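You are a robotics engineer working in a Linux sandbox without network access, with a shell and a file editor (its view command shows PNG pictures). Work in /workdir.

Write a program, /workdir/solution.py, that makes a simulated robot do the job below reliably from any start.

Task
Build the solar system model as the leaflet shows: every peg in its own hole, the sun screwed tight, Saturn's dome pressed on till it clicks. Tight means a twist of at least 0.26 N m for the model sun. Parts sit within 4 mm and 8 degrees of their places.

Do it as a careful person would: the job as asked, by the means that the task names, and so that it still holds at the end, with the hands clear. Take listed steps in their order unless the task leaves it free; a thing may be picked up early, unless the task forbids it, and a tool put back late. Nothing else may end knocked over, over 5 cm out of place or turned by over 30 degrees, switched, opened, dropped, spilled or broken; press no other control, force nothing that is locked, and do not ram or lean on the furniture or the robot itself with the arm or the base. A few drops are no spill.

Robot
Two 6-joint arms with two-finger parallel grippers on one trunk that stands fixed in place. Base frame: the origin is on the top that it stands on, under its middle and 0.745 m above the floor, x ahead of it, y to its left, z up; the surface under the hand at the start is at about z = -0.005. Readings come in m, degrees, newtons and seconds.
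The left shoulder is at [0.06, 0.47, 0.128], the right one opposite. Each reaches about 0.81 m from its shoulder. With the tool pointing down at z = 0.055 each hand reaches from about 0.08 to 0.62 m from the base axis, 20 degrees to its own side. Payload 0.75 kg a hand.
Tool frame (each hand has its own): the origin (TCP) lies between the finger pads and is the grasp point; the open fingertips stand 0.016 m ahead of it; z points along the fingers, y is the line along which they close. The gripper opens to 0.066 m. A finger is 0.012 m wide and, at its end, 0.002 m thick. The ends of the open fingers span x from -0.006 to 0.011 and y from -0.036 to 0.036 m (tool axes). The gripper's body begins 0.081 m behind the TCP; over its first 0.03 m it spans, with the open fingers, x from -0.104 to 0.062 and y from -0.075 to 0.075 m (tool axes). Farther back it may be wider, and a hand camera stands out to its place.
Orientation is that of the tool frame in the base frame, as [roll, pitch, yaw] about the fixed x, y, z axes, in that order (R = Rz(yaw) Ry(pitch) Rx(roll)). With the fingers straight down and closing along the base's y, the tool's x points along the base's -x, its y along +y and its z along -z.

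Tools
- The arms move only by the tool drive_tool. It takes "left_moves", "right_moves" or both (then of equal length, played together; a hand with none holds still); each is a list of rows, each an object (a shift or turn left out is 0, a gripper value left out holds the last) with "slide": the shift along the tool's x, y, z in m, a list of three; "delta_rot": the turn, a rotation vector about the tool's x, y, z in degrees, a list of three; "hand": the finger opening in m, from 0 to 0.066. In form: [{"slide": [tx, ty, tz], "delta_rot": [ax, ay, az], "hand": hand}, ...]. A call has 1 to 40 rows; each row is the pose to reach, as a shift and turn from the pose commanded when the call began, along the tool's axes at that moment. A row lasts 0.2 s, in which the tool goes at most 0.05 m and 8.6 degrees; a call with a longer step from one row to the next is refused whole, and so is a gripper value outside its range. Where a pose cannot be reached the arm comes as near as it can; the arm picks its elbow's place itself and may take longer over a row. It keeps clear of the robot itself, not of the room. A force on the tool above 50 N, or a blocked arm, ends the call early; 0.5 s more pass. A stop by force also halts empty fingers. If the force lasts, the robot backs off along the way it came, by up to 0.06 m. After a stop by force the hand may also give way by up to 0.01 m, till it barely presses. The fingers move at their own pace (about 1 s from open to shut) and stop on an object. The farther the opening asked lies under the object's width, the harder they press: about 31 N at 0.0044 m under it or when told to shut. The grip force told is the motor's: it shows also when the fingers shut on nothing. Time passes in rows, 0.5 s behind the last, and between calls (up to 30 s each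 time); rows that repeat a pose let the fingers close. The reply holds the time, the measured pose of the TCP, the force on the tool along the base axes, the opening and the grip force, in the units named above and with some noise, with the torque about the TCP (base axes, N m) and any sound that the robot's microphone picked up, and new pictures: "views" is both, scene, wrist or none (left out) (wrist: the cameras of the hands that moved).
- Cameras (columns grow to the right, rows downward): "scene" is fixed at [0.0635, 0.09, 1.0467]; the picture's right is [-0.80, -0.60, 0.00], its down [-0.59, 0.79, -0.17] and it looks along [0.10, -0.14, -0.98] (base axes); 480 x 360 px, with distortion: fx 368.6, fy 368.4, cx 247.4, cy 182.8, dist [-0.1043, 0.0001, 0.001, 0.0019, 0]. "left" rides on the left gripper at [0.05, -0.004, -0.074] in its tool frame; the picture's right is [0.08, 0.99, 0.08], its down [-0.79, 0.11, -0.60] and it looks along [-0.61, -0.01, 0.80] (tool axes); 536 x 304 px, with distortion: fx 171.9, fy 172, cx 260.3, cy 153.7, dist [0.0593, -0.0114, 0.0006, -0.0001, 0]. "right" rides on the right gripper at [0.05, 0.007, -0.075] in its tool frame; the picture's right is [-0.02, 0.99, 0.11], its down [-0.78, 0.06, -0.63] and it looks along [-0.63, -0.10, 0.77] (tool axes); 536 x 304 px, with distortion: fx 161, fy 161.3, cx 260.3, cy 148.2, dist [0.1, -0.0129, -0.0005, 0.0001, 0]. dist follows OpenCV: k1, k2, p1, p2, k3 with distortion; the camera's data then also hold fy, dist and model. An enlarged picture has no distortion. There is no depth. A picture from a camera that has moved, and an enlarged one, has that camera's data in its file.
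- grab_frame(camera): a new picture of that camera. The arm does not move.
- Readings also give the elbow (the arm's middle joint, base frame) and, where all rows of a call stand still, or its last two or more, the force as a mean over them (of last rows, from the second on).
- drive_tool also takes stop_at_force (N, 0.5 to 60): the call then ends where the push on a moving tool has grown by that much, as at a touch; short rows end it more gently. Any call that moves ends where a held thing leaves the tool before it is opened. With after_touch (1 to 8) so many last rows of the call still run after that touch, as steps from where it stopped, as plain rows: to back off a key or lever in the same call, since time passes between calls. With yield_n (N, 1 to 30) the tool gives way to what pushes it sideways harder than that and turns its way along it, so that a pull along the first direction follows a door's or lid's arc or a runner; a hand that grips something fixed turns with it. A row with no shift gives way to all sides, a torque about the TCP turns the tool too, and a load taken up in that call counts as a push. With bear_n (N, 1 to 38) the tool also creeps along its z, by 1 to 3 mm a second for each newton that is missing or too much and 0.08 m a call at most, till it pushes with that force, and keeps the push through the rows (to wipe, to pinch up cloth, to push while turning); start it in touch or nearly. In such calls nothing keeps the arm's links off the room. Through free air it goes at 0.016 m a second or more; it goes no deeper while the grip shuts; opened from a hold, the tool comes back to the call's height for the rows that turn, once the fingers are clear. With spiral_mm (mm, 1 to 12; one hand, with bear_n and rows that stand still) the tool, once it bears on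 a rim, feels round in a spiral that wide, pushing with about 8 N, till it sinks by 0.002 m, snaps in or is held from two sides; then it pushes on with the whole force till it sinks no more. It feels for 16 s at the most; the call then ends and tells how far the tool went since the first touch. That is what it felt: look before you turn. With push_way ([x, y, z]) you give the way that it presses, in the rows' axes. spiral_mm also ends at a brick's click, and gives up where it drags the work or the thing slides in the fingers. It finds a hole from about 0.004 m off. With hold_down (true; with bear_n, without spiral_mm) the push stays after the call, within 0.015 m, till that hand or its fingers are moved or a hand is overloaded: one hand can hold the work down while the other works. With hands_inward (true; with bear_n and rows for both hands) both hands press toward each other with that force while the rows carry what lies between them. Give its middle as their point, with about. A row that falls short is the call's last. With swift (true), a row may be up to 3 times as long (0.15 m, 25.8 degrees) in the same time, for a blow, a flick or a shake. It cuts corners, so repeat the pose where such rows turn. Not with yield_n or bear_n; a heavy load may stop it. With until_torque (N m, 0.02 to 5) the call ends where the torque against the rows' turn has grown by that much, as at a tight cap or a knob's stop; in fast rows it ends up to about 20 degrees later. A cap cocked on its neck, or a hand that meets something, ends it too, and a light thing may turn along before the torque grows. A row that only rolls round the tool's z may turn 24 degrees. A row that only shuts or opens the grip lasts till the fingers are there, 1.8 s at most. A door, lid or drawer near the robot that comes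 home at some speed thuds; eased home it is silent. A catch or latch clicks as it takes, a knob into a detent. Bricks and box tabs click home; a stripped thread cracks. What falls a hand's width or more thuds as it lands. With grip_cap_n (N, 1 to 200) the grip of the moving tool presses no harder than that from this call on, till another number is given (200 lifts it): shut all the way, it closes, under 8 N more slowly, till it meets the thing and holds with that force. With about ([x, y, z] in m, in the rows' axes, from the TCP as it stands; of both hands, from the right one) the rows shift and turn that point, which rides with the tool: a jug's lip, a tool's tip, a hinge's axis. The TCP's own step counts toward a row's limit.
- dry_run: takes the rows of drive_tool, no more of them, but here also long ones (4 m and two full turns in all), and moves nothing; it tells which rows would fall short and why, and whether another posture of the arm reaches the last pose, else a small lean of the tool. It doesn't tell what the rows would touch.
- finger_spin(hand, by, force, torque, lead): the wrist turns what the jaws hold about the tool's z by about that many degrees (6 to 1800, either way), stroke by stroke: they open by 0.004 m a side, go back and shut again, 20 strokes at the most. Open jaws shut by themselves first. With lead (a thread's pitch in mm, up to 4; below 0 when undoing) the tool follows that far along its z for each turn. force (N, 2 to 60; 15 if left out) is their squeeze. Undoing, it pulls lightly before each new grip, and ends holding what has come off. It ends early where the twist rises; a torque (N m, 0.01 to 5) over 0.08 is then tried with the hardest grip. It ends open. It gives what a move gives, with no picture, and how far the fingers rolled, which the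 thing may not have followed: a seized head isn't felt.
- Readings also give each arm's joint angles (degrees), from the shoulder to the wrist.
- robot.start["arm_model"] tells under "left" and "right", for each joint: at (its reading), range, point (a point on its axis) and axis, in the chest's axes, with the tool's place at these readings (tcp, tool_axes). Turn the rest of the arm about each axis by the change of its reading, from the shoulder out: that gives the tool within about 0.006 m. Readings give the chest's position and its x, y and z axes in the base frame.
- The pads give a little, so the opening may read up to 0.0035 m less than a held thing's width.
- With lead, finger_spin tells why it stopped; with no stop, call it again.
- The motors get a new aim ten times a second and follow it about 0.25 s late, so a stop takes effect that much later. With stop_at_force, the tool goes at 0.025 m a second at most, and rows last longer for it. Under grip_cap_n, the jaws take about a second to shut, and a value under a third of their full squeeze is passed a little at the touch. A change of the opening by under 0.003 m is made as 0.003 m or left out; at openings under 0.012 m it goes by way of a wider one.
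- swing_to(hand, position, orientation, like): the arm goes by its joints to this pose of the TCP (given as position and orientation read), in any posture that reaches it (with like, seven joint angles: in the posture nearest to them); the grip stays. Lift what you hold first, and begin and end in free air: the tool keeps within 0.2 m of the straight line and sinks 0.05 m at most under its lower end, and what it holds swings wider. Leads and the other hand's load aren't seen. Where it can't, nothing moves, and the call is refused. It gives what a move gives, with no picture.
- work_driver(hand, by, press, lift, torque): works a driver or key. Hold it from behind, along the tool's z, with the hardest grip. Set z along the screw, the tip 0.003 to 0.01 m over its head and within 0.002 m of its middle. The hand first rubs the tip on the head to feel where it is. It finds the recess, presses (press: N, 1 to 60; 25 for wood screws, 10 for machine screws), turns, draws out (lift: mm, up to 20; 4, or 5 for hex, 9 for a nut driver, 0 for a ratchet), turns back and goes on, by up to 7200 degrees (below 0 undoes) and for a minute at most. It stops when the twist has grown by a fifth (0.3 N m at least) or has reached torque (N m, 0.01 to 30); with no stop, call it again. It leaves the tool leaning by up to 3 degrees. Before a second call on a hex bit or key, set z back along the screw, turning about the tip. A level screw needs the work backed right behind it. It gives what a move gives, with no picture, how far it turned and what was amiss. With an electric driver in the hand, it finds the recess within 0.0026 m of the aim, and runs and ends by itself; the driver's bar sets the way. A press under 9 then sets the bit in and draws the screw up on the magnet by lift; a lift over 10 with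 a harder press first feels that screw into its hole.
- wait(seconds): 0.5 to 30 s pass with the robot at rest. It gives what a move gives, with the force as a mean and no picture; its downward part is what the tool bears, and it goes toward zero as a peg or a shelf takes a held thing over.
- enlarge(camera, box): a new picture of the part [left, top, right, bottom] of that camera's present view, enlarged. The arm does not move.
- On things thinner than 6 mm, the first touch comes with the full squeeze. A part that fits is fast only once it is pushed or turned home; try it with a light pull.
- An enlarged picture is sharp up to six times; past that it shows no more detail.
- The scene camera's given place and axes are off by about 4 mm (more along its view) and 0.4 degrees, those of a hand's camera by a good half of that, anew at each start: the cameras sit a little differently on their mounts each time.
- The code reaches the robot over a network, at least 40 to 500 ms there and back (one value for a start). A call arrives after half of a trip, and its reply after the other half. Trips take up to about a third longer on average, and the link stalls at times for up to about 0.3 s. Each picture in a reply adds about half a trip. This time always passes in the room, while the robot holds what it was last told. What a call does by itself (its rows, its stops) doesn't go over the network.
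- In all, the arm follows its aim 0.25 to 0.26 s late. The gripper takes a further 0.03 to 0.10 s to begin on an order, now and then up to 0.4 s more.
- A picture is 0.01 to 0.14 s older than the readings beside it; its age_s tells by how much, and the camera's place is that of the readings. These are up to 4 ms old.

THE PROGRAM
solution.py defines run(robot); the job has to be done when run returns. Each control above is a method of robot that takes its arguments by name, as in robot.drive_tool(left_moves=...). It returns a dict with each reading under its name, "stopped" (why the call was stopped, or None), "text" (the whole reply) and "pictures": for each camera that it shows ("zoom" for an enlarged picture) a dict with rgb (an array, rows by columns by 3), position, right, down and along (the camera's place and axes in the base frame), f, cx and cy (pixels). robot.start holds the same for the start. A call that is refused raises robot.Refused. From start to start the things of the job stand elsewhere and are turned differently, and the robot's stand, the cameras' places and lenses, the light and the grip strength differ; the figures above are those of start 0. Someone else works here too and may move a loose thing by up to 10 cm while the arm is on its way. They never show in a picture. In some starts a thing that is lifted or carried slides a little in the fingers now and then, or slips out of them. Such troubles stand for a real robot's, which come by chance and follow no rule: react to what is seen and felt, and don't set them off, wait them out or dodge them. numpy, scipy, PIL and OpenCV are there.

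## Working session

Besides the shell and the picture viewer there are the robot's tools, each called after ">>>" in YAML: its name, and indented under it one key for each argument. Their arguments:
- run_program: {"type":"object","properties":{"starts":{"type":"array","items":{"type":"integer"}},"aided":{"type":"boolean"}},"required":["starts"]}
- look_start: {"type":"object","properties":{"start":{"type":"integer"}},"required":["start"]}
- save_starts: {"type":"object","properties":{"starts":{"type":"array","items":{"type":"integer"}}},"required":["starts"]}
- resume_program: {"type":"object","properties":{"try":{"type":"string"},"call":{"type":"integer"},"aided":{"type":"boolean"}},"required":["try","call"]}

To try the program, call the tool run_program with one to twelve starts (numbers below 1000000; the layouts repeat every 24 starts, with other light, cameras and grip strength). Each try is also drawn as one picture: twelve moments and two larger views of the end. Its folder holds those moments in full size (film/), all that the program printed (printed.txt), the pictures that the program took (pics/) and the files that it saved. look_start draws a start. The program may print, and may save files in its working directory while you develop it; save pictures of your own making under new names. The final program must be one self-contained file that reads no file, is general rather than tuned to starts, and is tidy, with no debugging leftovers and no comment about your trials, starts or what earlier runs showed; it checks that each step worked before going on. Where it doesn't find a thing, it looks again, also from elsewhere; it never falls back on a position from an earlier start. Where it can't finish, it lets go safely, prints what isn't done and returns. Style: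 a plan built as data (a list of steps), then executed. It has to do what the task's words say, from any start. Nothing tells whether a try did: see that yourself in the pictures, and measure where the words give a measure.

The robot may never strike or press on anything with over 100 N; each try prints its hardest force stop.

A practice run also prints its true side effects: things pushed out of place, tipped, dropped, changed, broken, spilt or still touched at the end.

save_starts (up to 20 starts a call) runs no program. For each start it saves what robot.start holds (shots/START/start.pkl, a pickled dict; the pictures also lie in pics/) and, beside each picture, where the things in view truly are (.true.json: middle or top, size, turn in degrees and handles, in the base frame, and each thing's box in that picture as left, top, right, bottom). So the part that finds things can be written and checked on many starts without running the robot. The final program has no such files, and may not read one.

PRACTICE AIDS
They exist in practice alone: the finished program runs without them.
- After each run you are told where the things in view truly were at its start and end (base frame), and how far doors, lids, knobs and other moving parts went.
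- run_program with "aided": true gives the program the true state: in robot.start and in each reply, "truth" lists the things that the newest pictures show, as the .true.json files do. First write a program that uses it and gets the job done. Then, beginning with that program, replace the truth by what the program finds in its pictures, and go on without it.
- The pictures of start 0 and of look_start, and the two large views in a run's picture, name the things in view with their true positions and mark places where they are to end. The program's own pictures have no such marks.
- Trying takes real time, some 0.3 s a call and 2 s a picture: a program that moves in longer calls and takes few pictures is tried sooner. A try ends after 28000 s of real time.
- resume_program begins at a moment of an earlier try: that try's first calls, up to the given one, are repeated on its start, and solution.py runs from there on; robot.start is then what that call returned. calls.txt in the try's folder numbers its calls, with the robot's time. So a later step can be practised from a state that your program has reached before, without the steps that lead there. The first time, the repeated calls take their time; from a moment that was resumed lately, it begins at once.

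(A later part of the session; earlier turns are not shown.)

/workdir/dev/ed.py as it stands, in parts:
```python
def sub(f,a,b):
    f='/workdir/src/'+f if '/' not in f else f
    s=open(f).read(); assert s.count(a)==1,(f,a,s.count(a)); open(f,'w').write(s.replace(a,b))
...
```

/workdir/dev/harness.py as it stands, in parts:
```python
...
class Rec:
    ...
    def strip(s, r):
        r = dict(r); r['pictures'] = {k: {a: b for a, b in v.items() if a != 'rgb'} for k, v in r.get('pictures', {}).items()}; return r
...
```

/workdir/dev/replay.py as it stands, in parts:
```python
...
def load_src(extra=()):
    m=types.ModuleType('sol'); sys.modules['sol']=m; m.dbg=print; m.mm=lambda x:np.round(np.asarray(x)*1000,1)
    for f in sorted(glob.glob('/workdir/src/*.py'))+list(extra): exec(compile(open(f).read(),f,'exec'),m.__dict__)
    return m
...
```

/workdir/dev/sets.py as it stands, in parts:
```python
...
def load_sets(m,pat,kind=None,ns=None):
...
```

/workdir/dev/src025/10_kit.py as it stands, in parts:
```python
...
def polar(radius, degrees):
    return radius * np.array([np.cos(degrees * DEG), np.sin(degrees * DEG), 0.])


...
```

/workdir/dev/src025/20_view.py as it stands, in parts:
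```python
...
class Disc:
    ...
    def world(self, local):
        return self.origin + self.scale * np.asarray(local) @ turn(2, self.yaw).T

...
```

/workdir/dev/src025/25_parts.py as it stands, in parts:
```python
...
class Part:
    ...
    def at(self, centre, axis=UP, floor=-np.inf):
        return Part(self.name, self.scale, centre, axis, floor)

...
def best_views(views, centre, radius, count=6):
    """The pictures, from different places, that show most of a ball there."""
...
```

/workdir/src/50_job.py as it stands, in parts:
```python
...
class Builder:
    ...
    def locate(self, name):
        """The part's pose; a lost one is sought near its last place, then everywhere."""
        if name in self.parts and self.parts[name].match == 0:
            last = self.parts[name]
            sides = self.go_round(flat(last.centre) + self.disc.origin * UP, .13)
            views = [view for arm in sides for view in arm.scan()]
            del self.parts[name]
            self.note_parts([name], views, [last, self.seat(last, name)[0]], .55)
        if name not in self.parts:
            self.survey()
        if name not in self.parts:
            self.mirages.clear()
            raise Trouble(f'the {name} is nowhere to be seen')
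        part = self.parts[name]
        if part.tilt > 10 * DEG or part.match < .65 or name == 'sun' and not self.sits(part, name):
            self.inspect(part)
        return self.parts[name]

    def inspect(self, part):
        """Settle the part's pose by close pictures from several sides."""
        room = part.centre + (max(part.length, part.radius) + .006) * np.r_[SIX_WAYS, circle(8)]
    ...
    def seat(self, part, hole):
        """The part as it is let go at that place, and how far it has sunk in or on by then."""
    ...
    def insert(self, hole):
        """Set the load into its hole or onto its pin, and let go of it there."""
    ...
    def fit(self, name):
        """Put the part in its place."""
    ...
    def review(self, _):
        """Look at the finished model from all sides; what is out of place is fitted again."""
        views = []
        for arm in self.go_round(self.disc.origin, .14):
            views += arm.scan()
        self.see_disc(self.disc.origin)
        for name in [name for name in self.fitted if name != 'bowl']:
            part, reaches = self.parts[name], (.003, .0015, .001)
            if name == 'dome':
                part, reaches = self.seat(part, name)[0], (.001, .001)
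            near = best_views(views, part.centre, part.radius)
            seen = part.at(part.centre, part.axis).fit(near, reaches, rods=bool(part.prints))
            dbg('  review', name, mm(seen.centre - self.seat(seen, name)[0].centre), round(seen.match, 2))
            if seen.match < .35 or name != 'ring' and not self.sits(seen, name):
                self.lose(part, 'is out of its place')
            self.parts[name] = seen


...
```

```bash
cd /workdir && export OMP_NUM_THREADS=1 && PYTHONPATH=dev python3 - <<'E'
from ed import *
f='src/50_job.py'
sub(f,'''            part, reaches = self.parts[name], (.003, .0015, .001)
            if name == 'dome':
                part, reaches = self.seat(part, name)[0], (.001, .001)
            near = best_views(views, part.centre, part.radius)
            seen = part.at(part.centre, part.axis).fit(near, reaches, rods=bool(part.prints))
''','''            part = self.parts[name]
            near = best_views(views, part.centre, part.radius)
            tries = [part.at(pose.centre, pose.axis).fit(near, reaches, rods=bool(part.prints))
                     for pose in (part, self.seat(part, name)[0])
                     for reaches in ((.003, .0015, .001), (.001, .001))]
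            seen = max(tries, key=lambda pose: pose.match)
''')
E
cat > exp/rev3.py <<'E'
import sys; sys.path.insert(0,'/workdir/dev')
from sets import *
m=load_src()
for s,b,vs in load_sets(m,sys.argv[1],'review'):
    o=[]; m.dbg=lambda _,n,d,q:o.append(f'{n[:3]} {q:.2f}/{np.hypot(*d[:2]):.1f}')
    class A: scan=staticmethod(lambda:vs)
    b.go_round=lambda *a:[A]; b.see_disc=lambda *a:None; b.arms[0].heard='snap'
    try: b.review(0)
    except m.Trouble as e: o.append(str(e))
    f=[]
    for p in b.parts.values():
        e=b.disc.world(m.polar(.1,315)); c=np.r_[e[:2],p.centre[2]]; near=m.best_views(vs,c,p.radius)
        f+=[(p.at(c+d).fit(near,r,rods=bool(p.prints)).match,p.name) for d in (0,.0005) for r in ((.003, .0015, .001), (.001, .001))]
    print(s['id'],*o,'| empty %.2f %s'%max(f),flush=True)
E
(python3 exp/rev3.py 028 > /tmp/a1 & python3 exp/rev3.py 023 > /tmp/a2 & python3 exp/rev3.py 024 > /tmp/a3 & python3 exp/rev3.py 01 > /tmp/a4 & python3 exp/rev3.py '02[0-2]' > /tmp/a5; wait); cat /tmp/a[1-5]
```

```text
028s110:774 sun 0.87/0.2 ven 0.79/0.3 mer 0.74/0.1 mar 0.76/0.3 moo 0.72/0.5 ear 0.65/0.3 nep 0.66/1.7 ura 0.83/0.4 jup 0.83/2.1 rin 0.80/0.3 dom 0.89/0.4 | empty 0.37 ring
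028s113:810 sun 0.94/0.4 ven 0.76/0.5 mer 0.84/0.6 mar 0.85/0.2 moo 0.67/0.8 ear 0.76/0.7 nep 0.79/0.7 ura 0.81/1.2 jup 0.80/0.5 rin 0.86/0.9 dom 0.89/0.3 | empty 0.26 ring
028s122:784 sun 0.86/0.1 ven 0.79/0.2 mer 0.80/0.3 mar 0.76/0.2 moo 0.81/0.3 ear 0.84/0.1 nep 0.74/1.1 ura 0.84/0.5 jup 0.84/0.5 rin 0.84/0.3 dom 0.89/0.6 | empty 0.35 ring
028s137:830 sun 0.94/0.2 ven 0.75/0.1 mer 0.84/0.3 mar 0.80/0.1 moo 0.71/0.4 ear 0.82/0.4 nep 0.72/0.5 ura 0.86/0.2 jup 0.83/0.6 rin 0.84/1.0 dom 0.91/0.3 | empty 0.36 ring
028s14:773 sun 0.88/0.2 ven 0.81/0.3 mer 0.75/0.3 mar 0.78/0.1 moo 0.69/0.7 ear 0.68/0.4 nep 0.71/3.0 ura 0.82/0.4 jup 0.81/0.4 rin 0.85/0.4 dom 0.84/0.4 | empty 0.43 venus
028s20:762 sun 0.87/0.2 ven 0.82/0.1 mer 0.80/0.1 mar 0.81/0.1 moo 0.62/0.5 ear 0.71/0.2 nep 0.81/4.3 ura 0.79/0.2 jup 0.83/0.3 rin 0.83/0.4 dom 0.86/0.4 | empty 0.27 sun
028s5:814 sun 0.88/0.2 ven 0.82/0.0 mer 0.85/0.1 mar 0.87/0.2 moo 0.65/0.2 ear 0.79/0.2 nep 0.75/0.3 ura 0.86/0.4 jup 0.85/0.3 rin 0.93/0.7 dom 0.92/0.4 | empty 0.32 sun
028s7:819 sun 0.94/0.2 ven 0.86/0.2 mer 0.81/0.3 mar 0.84/0.1 moo 0.72/0.6 ear 0.77/0.3 nep 0.67/0.4 ura 0.83/0.4 jup 0.84/0.7 rin 0.93/1.2 dom 0.93/0.3 | empty 0.29 ring
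023s106:825 sun 0.95/0.2 ven 0.87/0.3 mer 0.83/0.2 mar 0.87/0.4 moo 0.61/0.1 ear 0.78/0.2 nep 0.69/0.8 ura 0.81/0.6 jup 0.83/0.2 rin 0.90/1.3 dom 0.90/0.4 | empty 0.33 bowl
023s107:785 sun 0.87/0.1 ven 0.81/0.2 mer 0.85/0.2 mar 0.67/0.2 moo 0.66/0.5 ear 0.74/0.2 nep 0.74/2.8 ura 0.87/0.1 jup 0.82/0.4 rin 0.80/0.9 dom 0.87/0.1 | empty 0.23 jupiter
023s108:752 sun 0.88/0.2 ven 0.75/0.5 mer 0.75/0.2 mar 0.66/0.5 moo 0.72/0.4 ear 0.76/0.2 nep 0.72/0.7 ura 0.79/0.6 jup 0.81/0.7 rin 0.80/0.6 dom 0.91/0.1 | empty 0.27 mercury
023s109:770 sun 0.94/0.2 ven 0.88/0.4 mer 0.84/0.2 mar 0.86/0.4 moo 0.72/0.1 ear 0.76/0.5 nep 0.70/0.9 ura 0.79/0.5 jup 0.81/0.5 rin 0.88/0.1 dom 0.90/0.1 | empty 0.37 moon
023s110:885 sun 0.86/0.1 ven 0.80/0.3 mer 0.73/0.0 mar 0.80/0.2 moo 0.66/0.9 ear 0.65/0.1 nep 0.66/2.0 ura 0.81/0.1 jup 0.85/0.3 rin 0.83/0.2 dom 0.87/0.6 | empty 0.40 ring
023s111:766 sun 0.86/0.0 ven 0.75/0.1 mer 0.84/0.0 mar 0.84/0.3 moo 0.71/0.1 ear 0.72/0.3 nep 0.83/0.5 ura 0.76/0.4 jup 0.82/0.3 rin 0.90/0.6 dom 0.90/0.3 | empty 0.31 ring
023s112:918 sun 0.94/0.1 ven 0.85/0.4 mer 0.82/0.3 mar 0.82/0.3 moo 0.69/0.2 ear 0.79/0.1 nep 0.73/0.5 ura 0.84/0.2 jup 0.83/0.1 rin 0.92/0.0 dom 0.91/0.4 | empty 0.32 ring
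023s113:775 sun 0.94/0.4 ven 0.74/0.3 mer 0.82/0.3 mar 0.84/0.3 moo 0.66/1.0 ear 0.81/0.4 nep 0.73/0.8 ura 0.75/0.2 jup 0.81/0.5 rin 0.84/2.1 dom 0.91/0.2 | empty 0.29 sun
023s114:766 sun 0.83/0.3 ven 0.79/0.5 mer 0.88/0.4 mar 0.72/0.3 moo 0.76/0.3 ear 0.78/0.2 nep 0.79/1.1 ura 0.83/0.4 jup 0.82/0.7 rin 0.81/1.1 dom 0.88/0.8 | empty 0.35 ring
023s116:730 sun 0.88/0.1 ven 0.84/0.1 mer 0.79/0.1 mar 0.85/0.2 moo 0.64/0.4 ear 0.71/0.4 nep 0.76/5.6 the neptune is out of its place | empty 0.38 sun
023s98:770 sun 0.87/0.2 ven 0.79/0.1 mer 0.80/0.3 mar 0.78/0.2 moo 0.78/0.9 ear 0.78/0.1 nep 0.78/0.1 ura 0.84/0.6 jup 0.82/0.4 rin 0.82/0.8 dom 0.84/0.5 | empty 0.33 ring
024s1:1086 sun 0.91/0.2 ven 0.75/0.4 mer 0.80/0.3 mar 0.71/1.3 moo 0.77/0.6 ear 0.74/0.5 nep 0.70/0.1 ura 0.71/0.6 jup 0.83/0.7 rin 0.89/0.4 dom 0.92/0.3 | empty 0.00 venus
024s14:991 sun 0.89/0.2 ven 0.80/0.1 mer 0.76/0.2 mar 0.87/0.2 moo 0.66/0.4 ear 0.70/0.1 nep 0.69/3.2 ura 0.82/0.1 jup 0.83/0.5 rin 0.81/3.1 dom 0.85/0.4 | empty 0.41 sun
024s19:1075 sun 0.94/0.3 ven 0.83/0.1 mer 0.83/0.2 mar 0.85/0.2 moo 0.67/0.4 ear 0.78/0.5 nep 0.73/0.4 ura 0.79/0.8 jup 0.85/0.5 rin 0.91/0.3 dom 0.90/0.4 | empty 0.29 neptune
024s22:1098 sun 0.91/0.4 ven 0.81/0.2 mer 0.78/0.2 mar 0.74/0.8 moo 0.67/1.9 ear 0.74/0.5 nep 0.77/0.7 ura 0.70/0.2 jup 0.84/0.6 rin 0.90/1.5 dom 0.63/0.6 | empty 0.00 venus
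024s4:1050 sun 0.89/0.1 ven 0.74/0.3 mer 0.77/0.2 mar 0.86/0.2 moo 0.60/0.5 ear 0.73/0.1 nep 0.75/0.7 ura 0.67/0.4 jup 0.85/0.6 rin 0.92/0.9 dom 0.93/0.4 | empty 0.34 sun
024s9:1043 sun 0.89/0.2 ven 0.78/0.4 mer 0.77/0.5 mar 0.78/0.6 moo 0.66/1.7 ear 0.76/0.7 nep 0.81/0.5 ura 0.78/0.4 jup 0.85/0.5 rin 0.93/0.8 dom 0.92/0.4 | empty 0.00 venus
018s72:1176 sun 0.94/0.2 ven 0.86/0.4 mer 0.80/0.2 mar 0.85/0.1 moo 0.71/0.4 ear 0.76/0.2 nep 0.79/0.6 ura 0.84/0.4 jup 0.83/0.8 rin 0.93/0.8 dom 0.90/0.5 | empty 0.27 moon
018s74:1368 sun 0.89/0.3 ven 0.81/0.2 mer 0.77/0.2 mar 0.71/0.5 moo 0.69/0.7 ear 0.82/0.1 nep 0.74/1.9 ura 0.85/0.1 jup 0.84/0.4 rin 0.82/3.1 dom 0.89/0.5 | empty 0.30 jupiter
018s76:1025 sun 0.84/0.0 ven 0.80/0.1 mer 0.75/0.3 mar 0.82/0.1 moo 0.65/0.2 ear 0.72/0.2 nep 0.77/0.2 ura 0.66/0.4 jup 0.84/0.4 rin 0.92/0.3 dom 0.92/0.2 | empty 0.38 ring
018s81:918 sun 0.87/0.0 ven 0.75/0.2 mer 0.73/0.4 mar 0.74/0.5 moo 0.67/0.3 ear 0.79/0.2 nep 0.77/0.4 ura 0.81/0.3 jup 0.84/0.2 rin 0.91/2.4 dom 0.93/0.4 | empty 0.00 venus
018s83:998 sun 0.87/0.1 ven 0.87/0.4 mer 0.77/0.2 mar 0.72/0.8 moo 0.64/0.7 ear 0.80/0.1 nep 0.78/0.4 ura 0.82/0.1 jup 0.82/2.8 rin 0.83/1.0 dom 0.89/0.3 | empty 0.38 bowl
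019s87:792 sun 0.87/0.3 ven 0.74/0.2 mer 0.75/0.1 mar 0.83/0.4 moo 0.67/0.1 ear 0.68/0.1 nep 0.83/0.5 ura 0.74/0.2 jup 0.85/0.4 rin 0.88/0.3 dom 0.90/0.5 | empty 0.44 moon
019s93:840 sun 0.87/0.2 ven 0.72/0.1 mer 0.78/0.1 mar 0.70/0.0 moo 0.69/0.1 ear 0.64/0.4 nep 0.76/2.5 ura 0.83/0.2 jup 0.82/0.5 rin 0.78/3.0 dom 0.84/0.6 | empty 0.27 sun
022s100:811 sun 0.85/0.1 ven 0.79/0.4 mer 0.79/0.0 mar 0.74/0.4 moo 0.72/0.1 ear 0.75/0.3 nep 0.75/0.2 ura 0.67/0.1 jup 0.84/0.4 rin 0.90/0.4 dom 0.94/0.1 | empty 0.00 venus
022s101:775 sun 0.94/0.2 ven 0.83/0.2 mer 0.80/0.2 mar 0.83/0.3 moo 0.79/0.4 ear 0.82/0.4 nep 0.79/0.7 ura 0.85/0.4 jup 0.86/0.4 rin 0.92/1.0 dom 0.93/0.5 | empty 0.36 sun
022s102:746 sun 0.87/0.1 ven 0.76/0.1 mer 0.85/0.4 mar 0.82/0.0 moo 0.71/0.4 ear 0.60/0.3 nep 0.72/2.1 ura 0.81/0.1 jup 0.81/0.5 rin 0.80/0.5 dom 0.87/0.9 | empty 0.31 mars
022s103:805 sun 0.91/0.3 ven 0.83/0.3 mer 0.79/0.2 mar 0.82/0.5 moo 0.69/0.6 ear 0.77/0.3 nep 0.77/0.4 ura 0.82/0.5 jup 0.86/0.5 rin 0.90/2.6 dom 0.91/0.4 | empty 0.42 sun
022s104:804 sun 0.89/0.1 ven 0.80/0.1 mer 0.82/0.1 mar 0.79/0.4 moo 0.67/3.9 ear 0.75/0.2 nep 0.78/0.4 ura 0.81/0.3 jup 0.84/0.6 rin 0.92/0.5 dom 0.94/0.3 | empty 0.00 venus
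022s105:764 sun 0.86/0.2 ven 0.78/0.2 mer 0.75/0.4 mar 0.79/0.1 moo 0.62/2.0 ear 0.68/0.4 nep 0.76/1.1 ura 0.79/0.1 jup 0.84/0.6 rin 0.93/0.4 dom 0.92/0.5 | empty 0.00 venus
022s86:865 sun 0.89/0.3 ven 0.81/0.4 mer 0.86/0.5 mar 0.85/0.4 moo 0.64/1.0 ear 0.73/0.4 nep 0.71/1.3 ura 0.82/0.5 jup 0.81/2.2 rin 0.82/1.5 dom 0.86/0.6 | empty 0.26 uranus
022s91:972 sun 0.92/0.1 ven 0.82/0.1 mer 0.81/0.1 mar 0.81/0.1 moo 0.77/0.1 ear 0.81/0.3 nep 0.73/0.1 ura 0.78/0.1 jup 0.84/0.3 rin 0.89/0.6 dom 0.93/0.4 | empty 0.35 uranus
022s94:769 sun 0.89/0.3 ven 0.84/0.1 mer 0.70/0.0 mar 0.83/0.3 moo 0.71/0.6 ear 0.76/0.3 nep 0.78/1.8 ura 0.72/0.3 jup 0.82/0.7 rin 0.88/0.7 dom 0.90/0.4 | empty 0.00 venus
022s96:818 sun 0.95/0.2 ven 0.85/0.4 mer 0.82/0.0 mar 0.87/0.0 moo 0.67/0.1 ear 0.72/0.2 nep 0.73/0.5 ura 0.83/0.4 jup 0.83/0.4 rin 0.90/2.0 dom 0.89/0.5 | empty 0.35 earth
022s99:811 sun 0.93/0.1 ven 0.88/0.3 mer 0.81/0.1 mar 0.81/0.1 moo 0.69/0.3 ear 0.77/0.2 nep 0.79/0.8 ura 0.80/0.5 jup 0.87/0.2 rin 0.91/0.6 dom 0.93/0.5 | empty 0.42 ring
```

```bash
cd /workdir && export OMP_NUM_THREADS=1 && PYTHONPATH=dev python3 - <<'E'
from ed import *
f='src/50_job.py'
sub(f,'''            near = best_views(views, part.centre, part.radius)
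            tries = [part.at(pose.centre, pose.axis).fit(near, reaches, rods=bool(part.prints))
''','''            near, rods = best_views(views, part.centre, part.radius), bool(part.prints)
            tries = [part.at(pose.centre, pose.axis).fit(near, reaches, rods, expected=pose)
''')
sub(f,"if seen.match < .35 or name != 'ring'","if seen.match < .48 or name != 'ring'")
sub('exp/rev3.py',"rods=bool(p.prints)).match","rods=bool(p.prints),expected=p.at(c+d)).match")
E
(python3 exp/rev3.py 028 > /tmp/a1 & python3 exp/rev3.py 023 > /tmp/a2 & python3 exp/rev3.py 024 > /tmp/a3 & python3 exp/rev3.py 01 > /tmp/a4 & python3 exp/rev3.py '02[0-2]' > /tmp/a5; wait); cat /tmp/a[1-5] | python3 -c "
import sys,re
rows=[];em=[]
for l in sys.stdin:
    if 'out of' in l: print(l)
    rows+=[(float(q),float(d),n,l.split()[0]) for n,q,d in re.findall(r'(\w\w\w) (\d\.\d\d)/(\d+\.\d)',l)]
    em.append(l.split('| empty')[1].strip())
print(len(em),sorted(rows)[:8]); print(sorted(rows,key=lambda r:-r[1])[:10]); print(sorted(em)[-6:])"
```

```text
43 [(0.58, 0.3, 'moo', '024s4:1050'), (0.58, 0.4, 'moo', '024s22:1098'), (0.6, 0.3, 'ear', '022s102:746'), (0.6, 1.7, 'dom', '024s22:1098'), (0.62, 0.2, 'moo', '018s76:1025'), (0.62, 0.2, 'moo', '028s20:762'), (0.62, 0.4, 'moo', '023s116:730'), (0.62, 1.9, 'moo', '022s105:764')]
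[(0.81, 3.1, 'rin', '024s14:991'), (0.82, 3.1, 'rin', '018s74:1368'), (0.79, 3.0, 'rin', '019s93:840'), (0.82, 2.8, 'jup', '018s83:998'), (0.9, 2.6, 'rin', '022s103:805'), (0.91, 2.4, 'rin', '018s81:918'), (0.81, 2.3, 'jup', '022s86:865'), (0.83, 2.1, 'jup', '028s110:774'), (0.84, 2.0, 'rin', '023s113:775'), (0.62, 1.9, 'moo', '022s105:764')]
['0.38 sun', '0.40 bowl', '0.40 ring', '0.40 ring', '0.41 sun', '0.42 ring']
```

```bash
cd /workdir && python3 dev/final.py && cp solution.py dev/final029.py && rm -rf dev/src029 && cp -r src dev/src029 && diff dev/final025.py solution.py; grep -n "open(\|truth\|pickle" solution.py
```

```text
1735 lines; 0 over 100
unused def run
UNDEFINED run {'trouble'}
722c722
< TCP = np.zeros(3)
---
> TCP, TIPS = np.zeros(3), np.array([.003, 0, .016])
1266a1267,1277
>     def hover(self, part, closing=TCP):
>         """Bring the fingertips over a part, to close along that line if any.  Gives their axes."""
>         terrain, top = self.terrain(part.name), part.centre + part.top * UP
>         axes = (SPINS[:, None] @ tool_axes(0., [0, .2, .4])).reshape(-1, 3, 3)
>         askew = 30 * (axes[:, :, 0] @ unit(closing)) ** 2
>         costs = {arm: terrain.rate(arm, top, axes, TIPS, .03, .02) + askew for arm in self.arms}
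>         self.use(min(self.arms, key=lambda arm: costs[arm].min()))
>         R = axes[costs[self.arm].argmin()]
>         self.travel(top + .03 * UP - R @ TIPS, R, opening_for(part))
>         return R
> 
1640,1647c1651,1652
<         dome, terrain, tips = self.parts[name], self.terrain(name), np.array([.003, 0, .016])
<         axes = (SPINS[:, None] @ tool_axes(0., [0, .2, .4])).reshape(-1, 3, 3)
<         costs = {arm: terrain.rate(arm, dome.centre + dome.top * UP, axes, tips, .03, .02)
<                  for arm in self.arms}
<         self.use(min(self.arms, key=lambda arm: costs[arm].min()))
<         arm, R = self.arm, axes[costs[self.arm].argmin()]
<         self.travel(dome.centre + (dome.top + .03) * UP - R @ tips, R, .04)
<         dome = self.see(dome)
---
>         R = self.hover(self.parts[name])
>         arm, dome = self.arm, self.see(self.parts[name])
1650c1655
<         arm.approach(top, R, tips, -UP, GAPS + [-.001, -.004])
---
>         arm.approach(top, R, TIPS, -UP, GAPS + [-.001, -.004])
1653,1654c1658,1659
<             arm.press(newtons, tips, flat(anchor - arm.place_of(tips)))
<             drift = arm.place_of(tips) - top
---
>             arm.press(newtons, TIPS, flat(anchor - arm.place_of(TIPS)))
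>             drift = arm.place_of(TIPS) - top
1658,1659c1663,1664
<         arm.press(0, tips)
<         arm.slide(top + .03 * UP, R, tips, touch=True)
---
>         arm.press(0, TIPS)
>         arm.slide(top + .03 * UP, R, TIPS, touch=True)
1663a1669,1685
>     def straighten(self, name):
>         """If the press has left Saturn leaning in its hole, centre its dome between the fingers."""
>         lean = TCP
>         for _ in range(3):
>             R = self.hover(self.parts[name], lean)
>             self.see_disc(self.parts[name].centre)
>             arm, dome = self.arm, self.parts[name]
>             if lean.any():
>                 dome = dome.at(flat(self.disc.world(HOLES['bowl'])) + dome.centre * UP)
>                 arm.approach(dome.centre, R, TIPS, -UP, np.subtract(GAPS, GAPS[-1]))
>                 arm.grip(2 * dome.radius)
>                 self.let_go(dome)
>             lean = flat(self.see(self.parts['ring'], slack=.05).axis)
>             if norm(lean) < 2 * DEG:
>                 return
>         raise Trouble('Saturn does not stand upright')
> 
1671,1676c1693,1699
<             part, reaches = self.parts[name], (.003, .0015, .001)
<             if name == 'dome':
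<                 part, reaches = self.seat(part, name)[0], (.001, .001)
<             near = best_views(views, part.centre, part.radius)
<             seen = part.at(part.centre, part.axis).fit(near, reaches, rods=bool(part.prints))
<             if seen.match < .35 or name != 'ring' and not self.sits(seen, name):
---
>             part = self.parts[name]
>             near, rods = best_views(views, part.centre, part.radius), bool(part.prints)
>             tries = [part.at(pose.centre, pose.axis).fit(near, reaches, rods, expected=pose)
>                      for pose in (part, self.seat(part, name)[0])
>                      for reaches in ((.003, .0015, .001), (.001, .001))]
>             seen = max(tries, key=lambda pose: pose.match)
>             if seen.match < .48 or name != 'ring' and not self.sits(seen, name):
1688c1711
<         ('review', 'model')]
---
>         ('straighten', 'dome'), ('review', 'model')]
```

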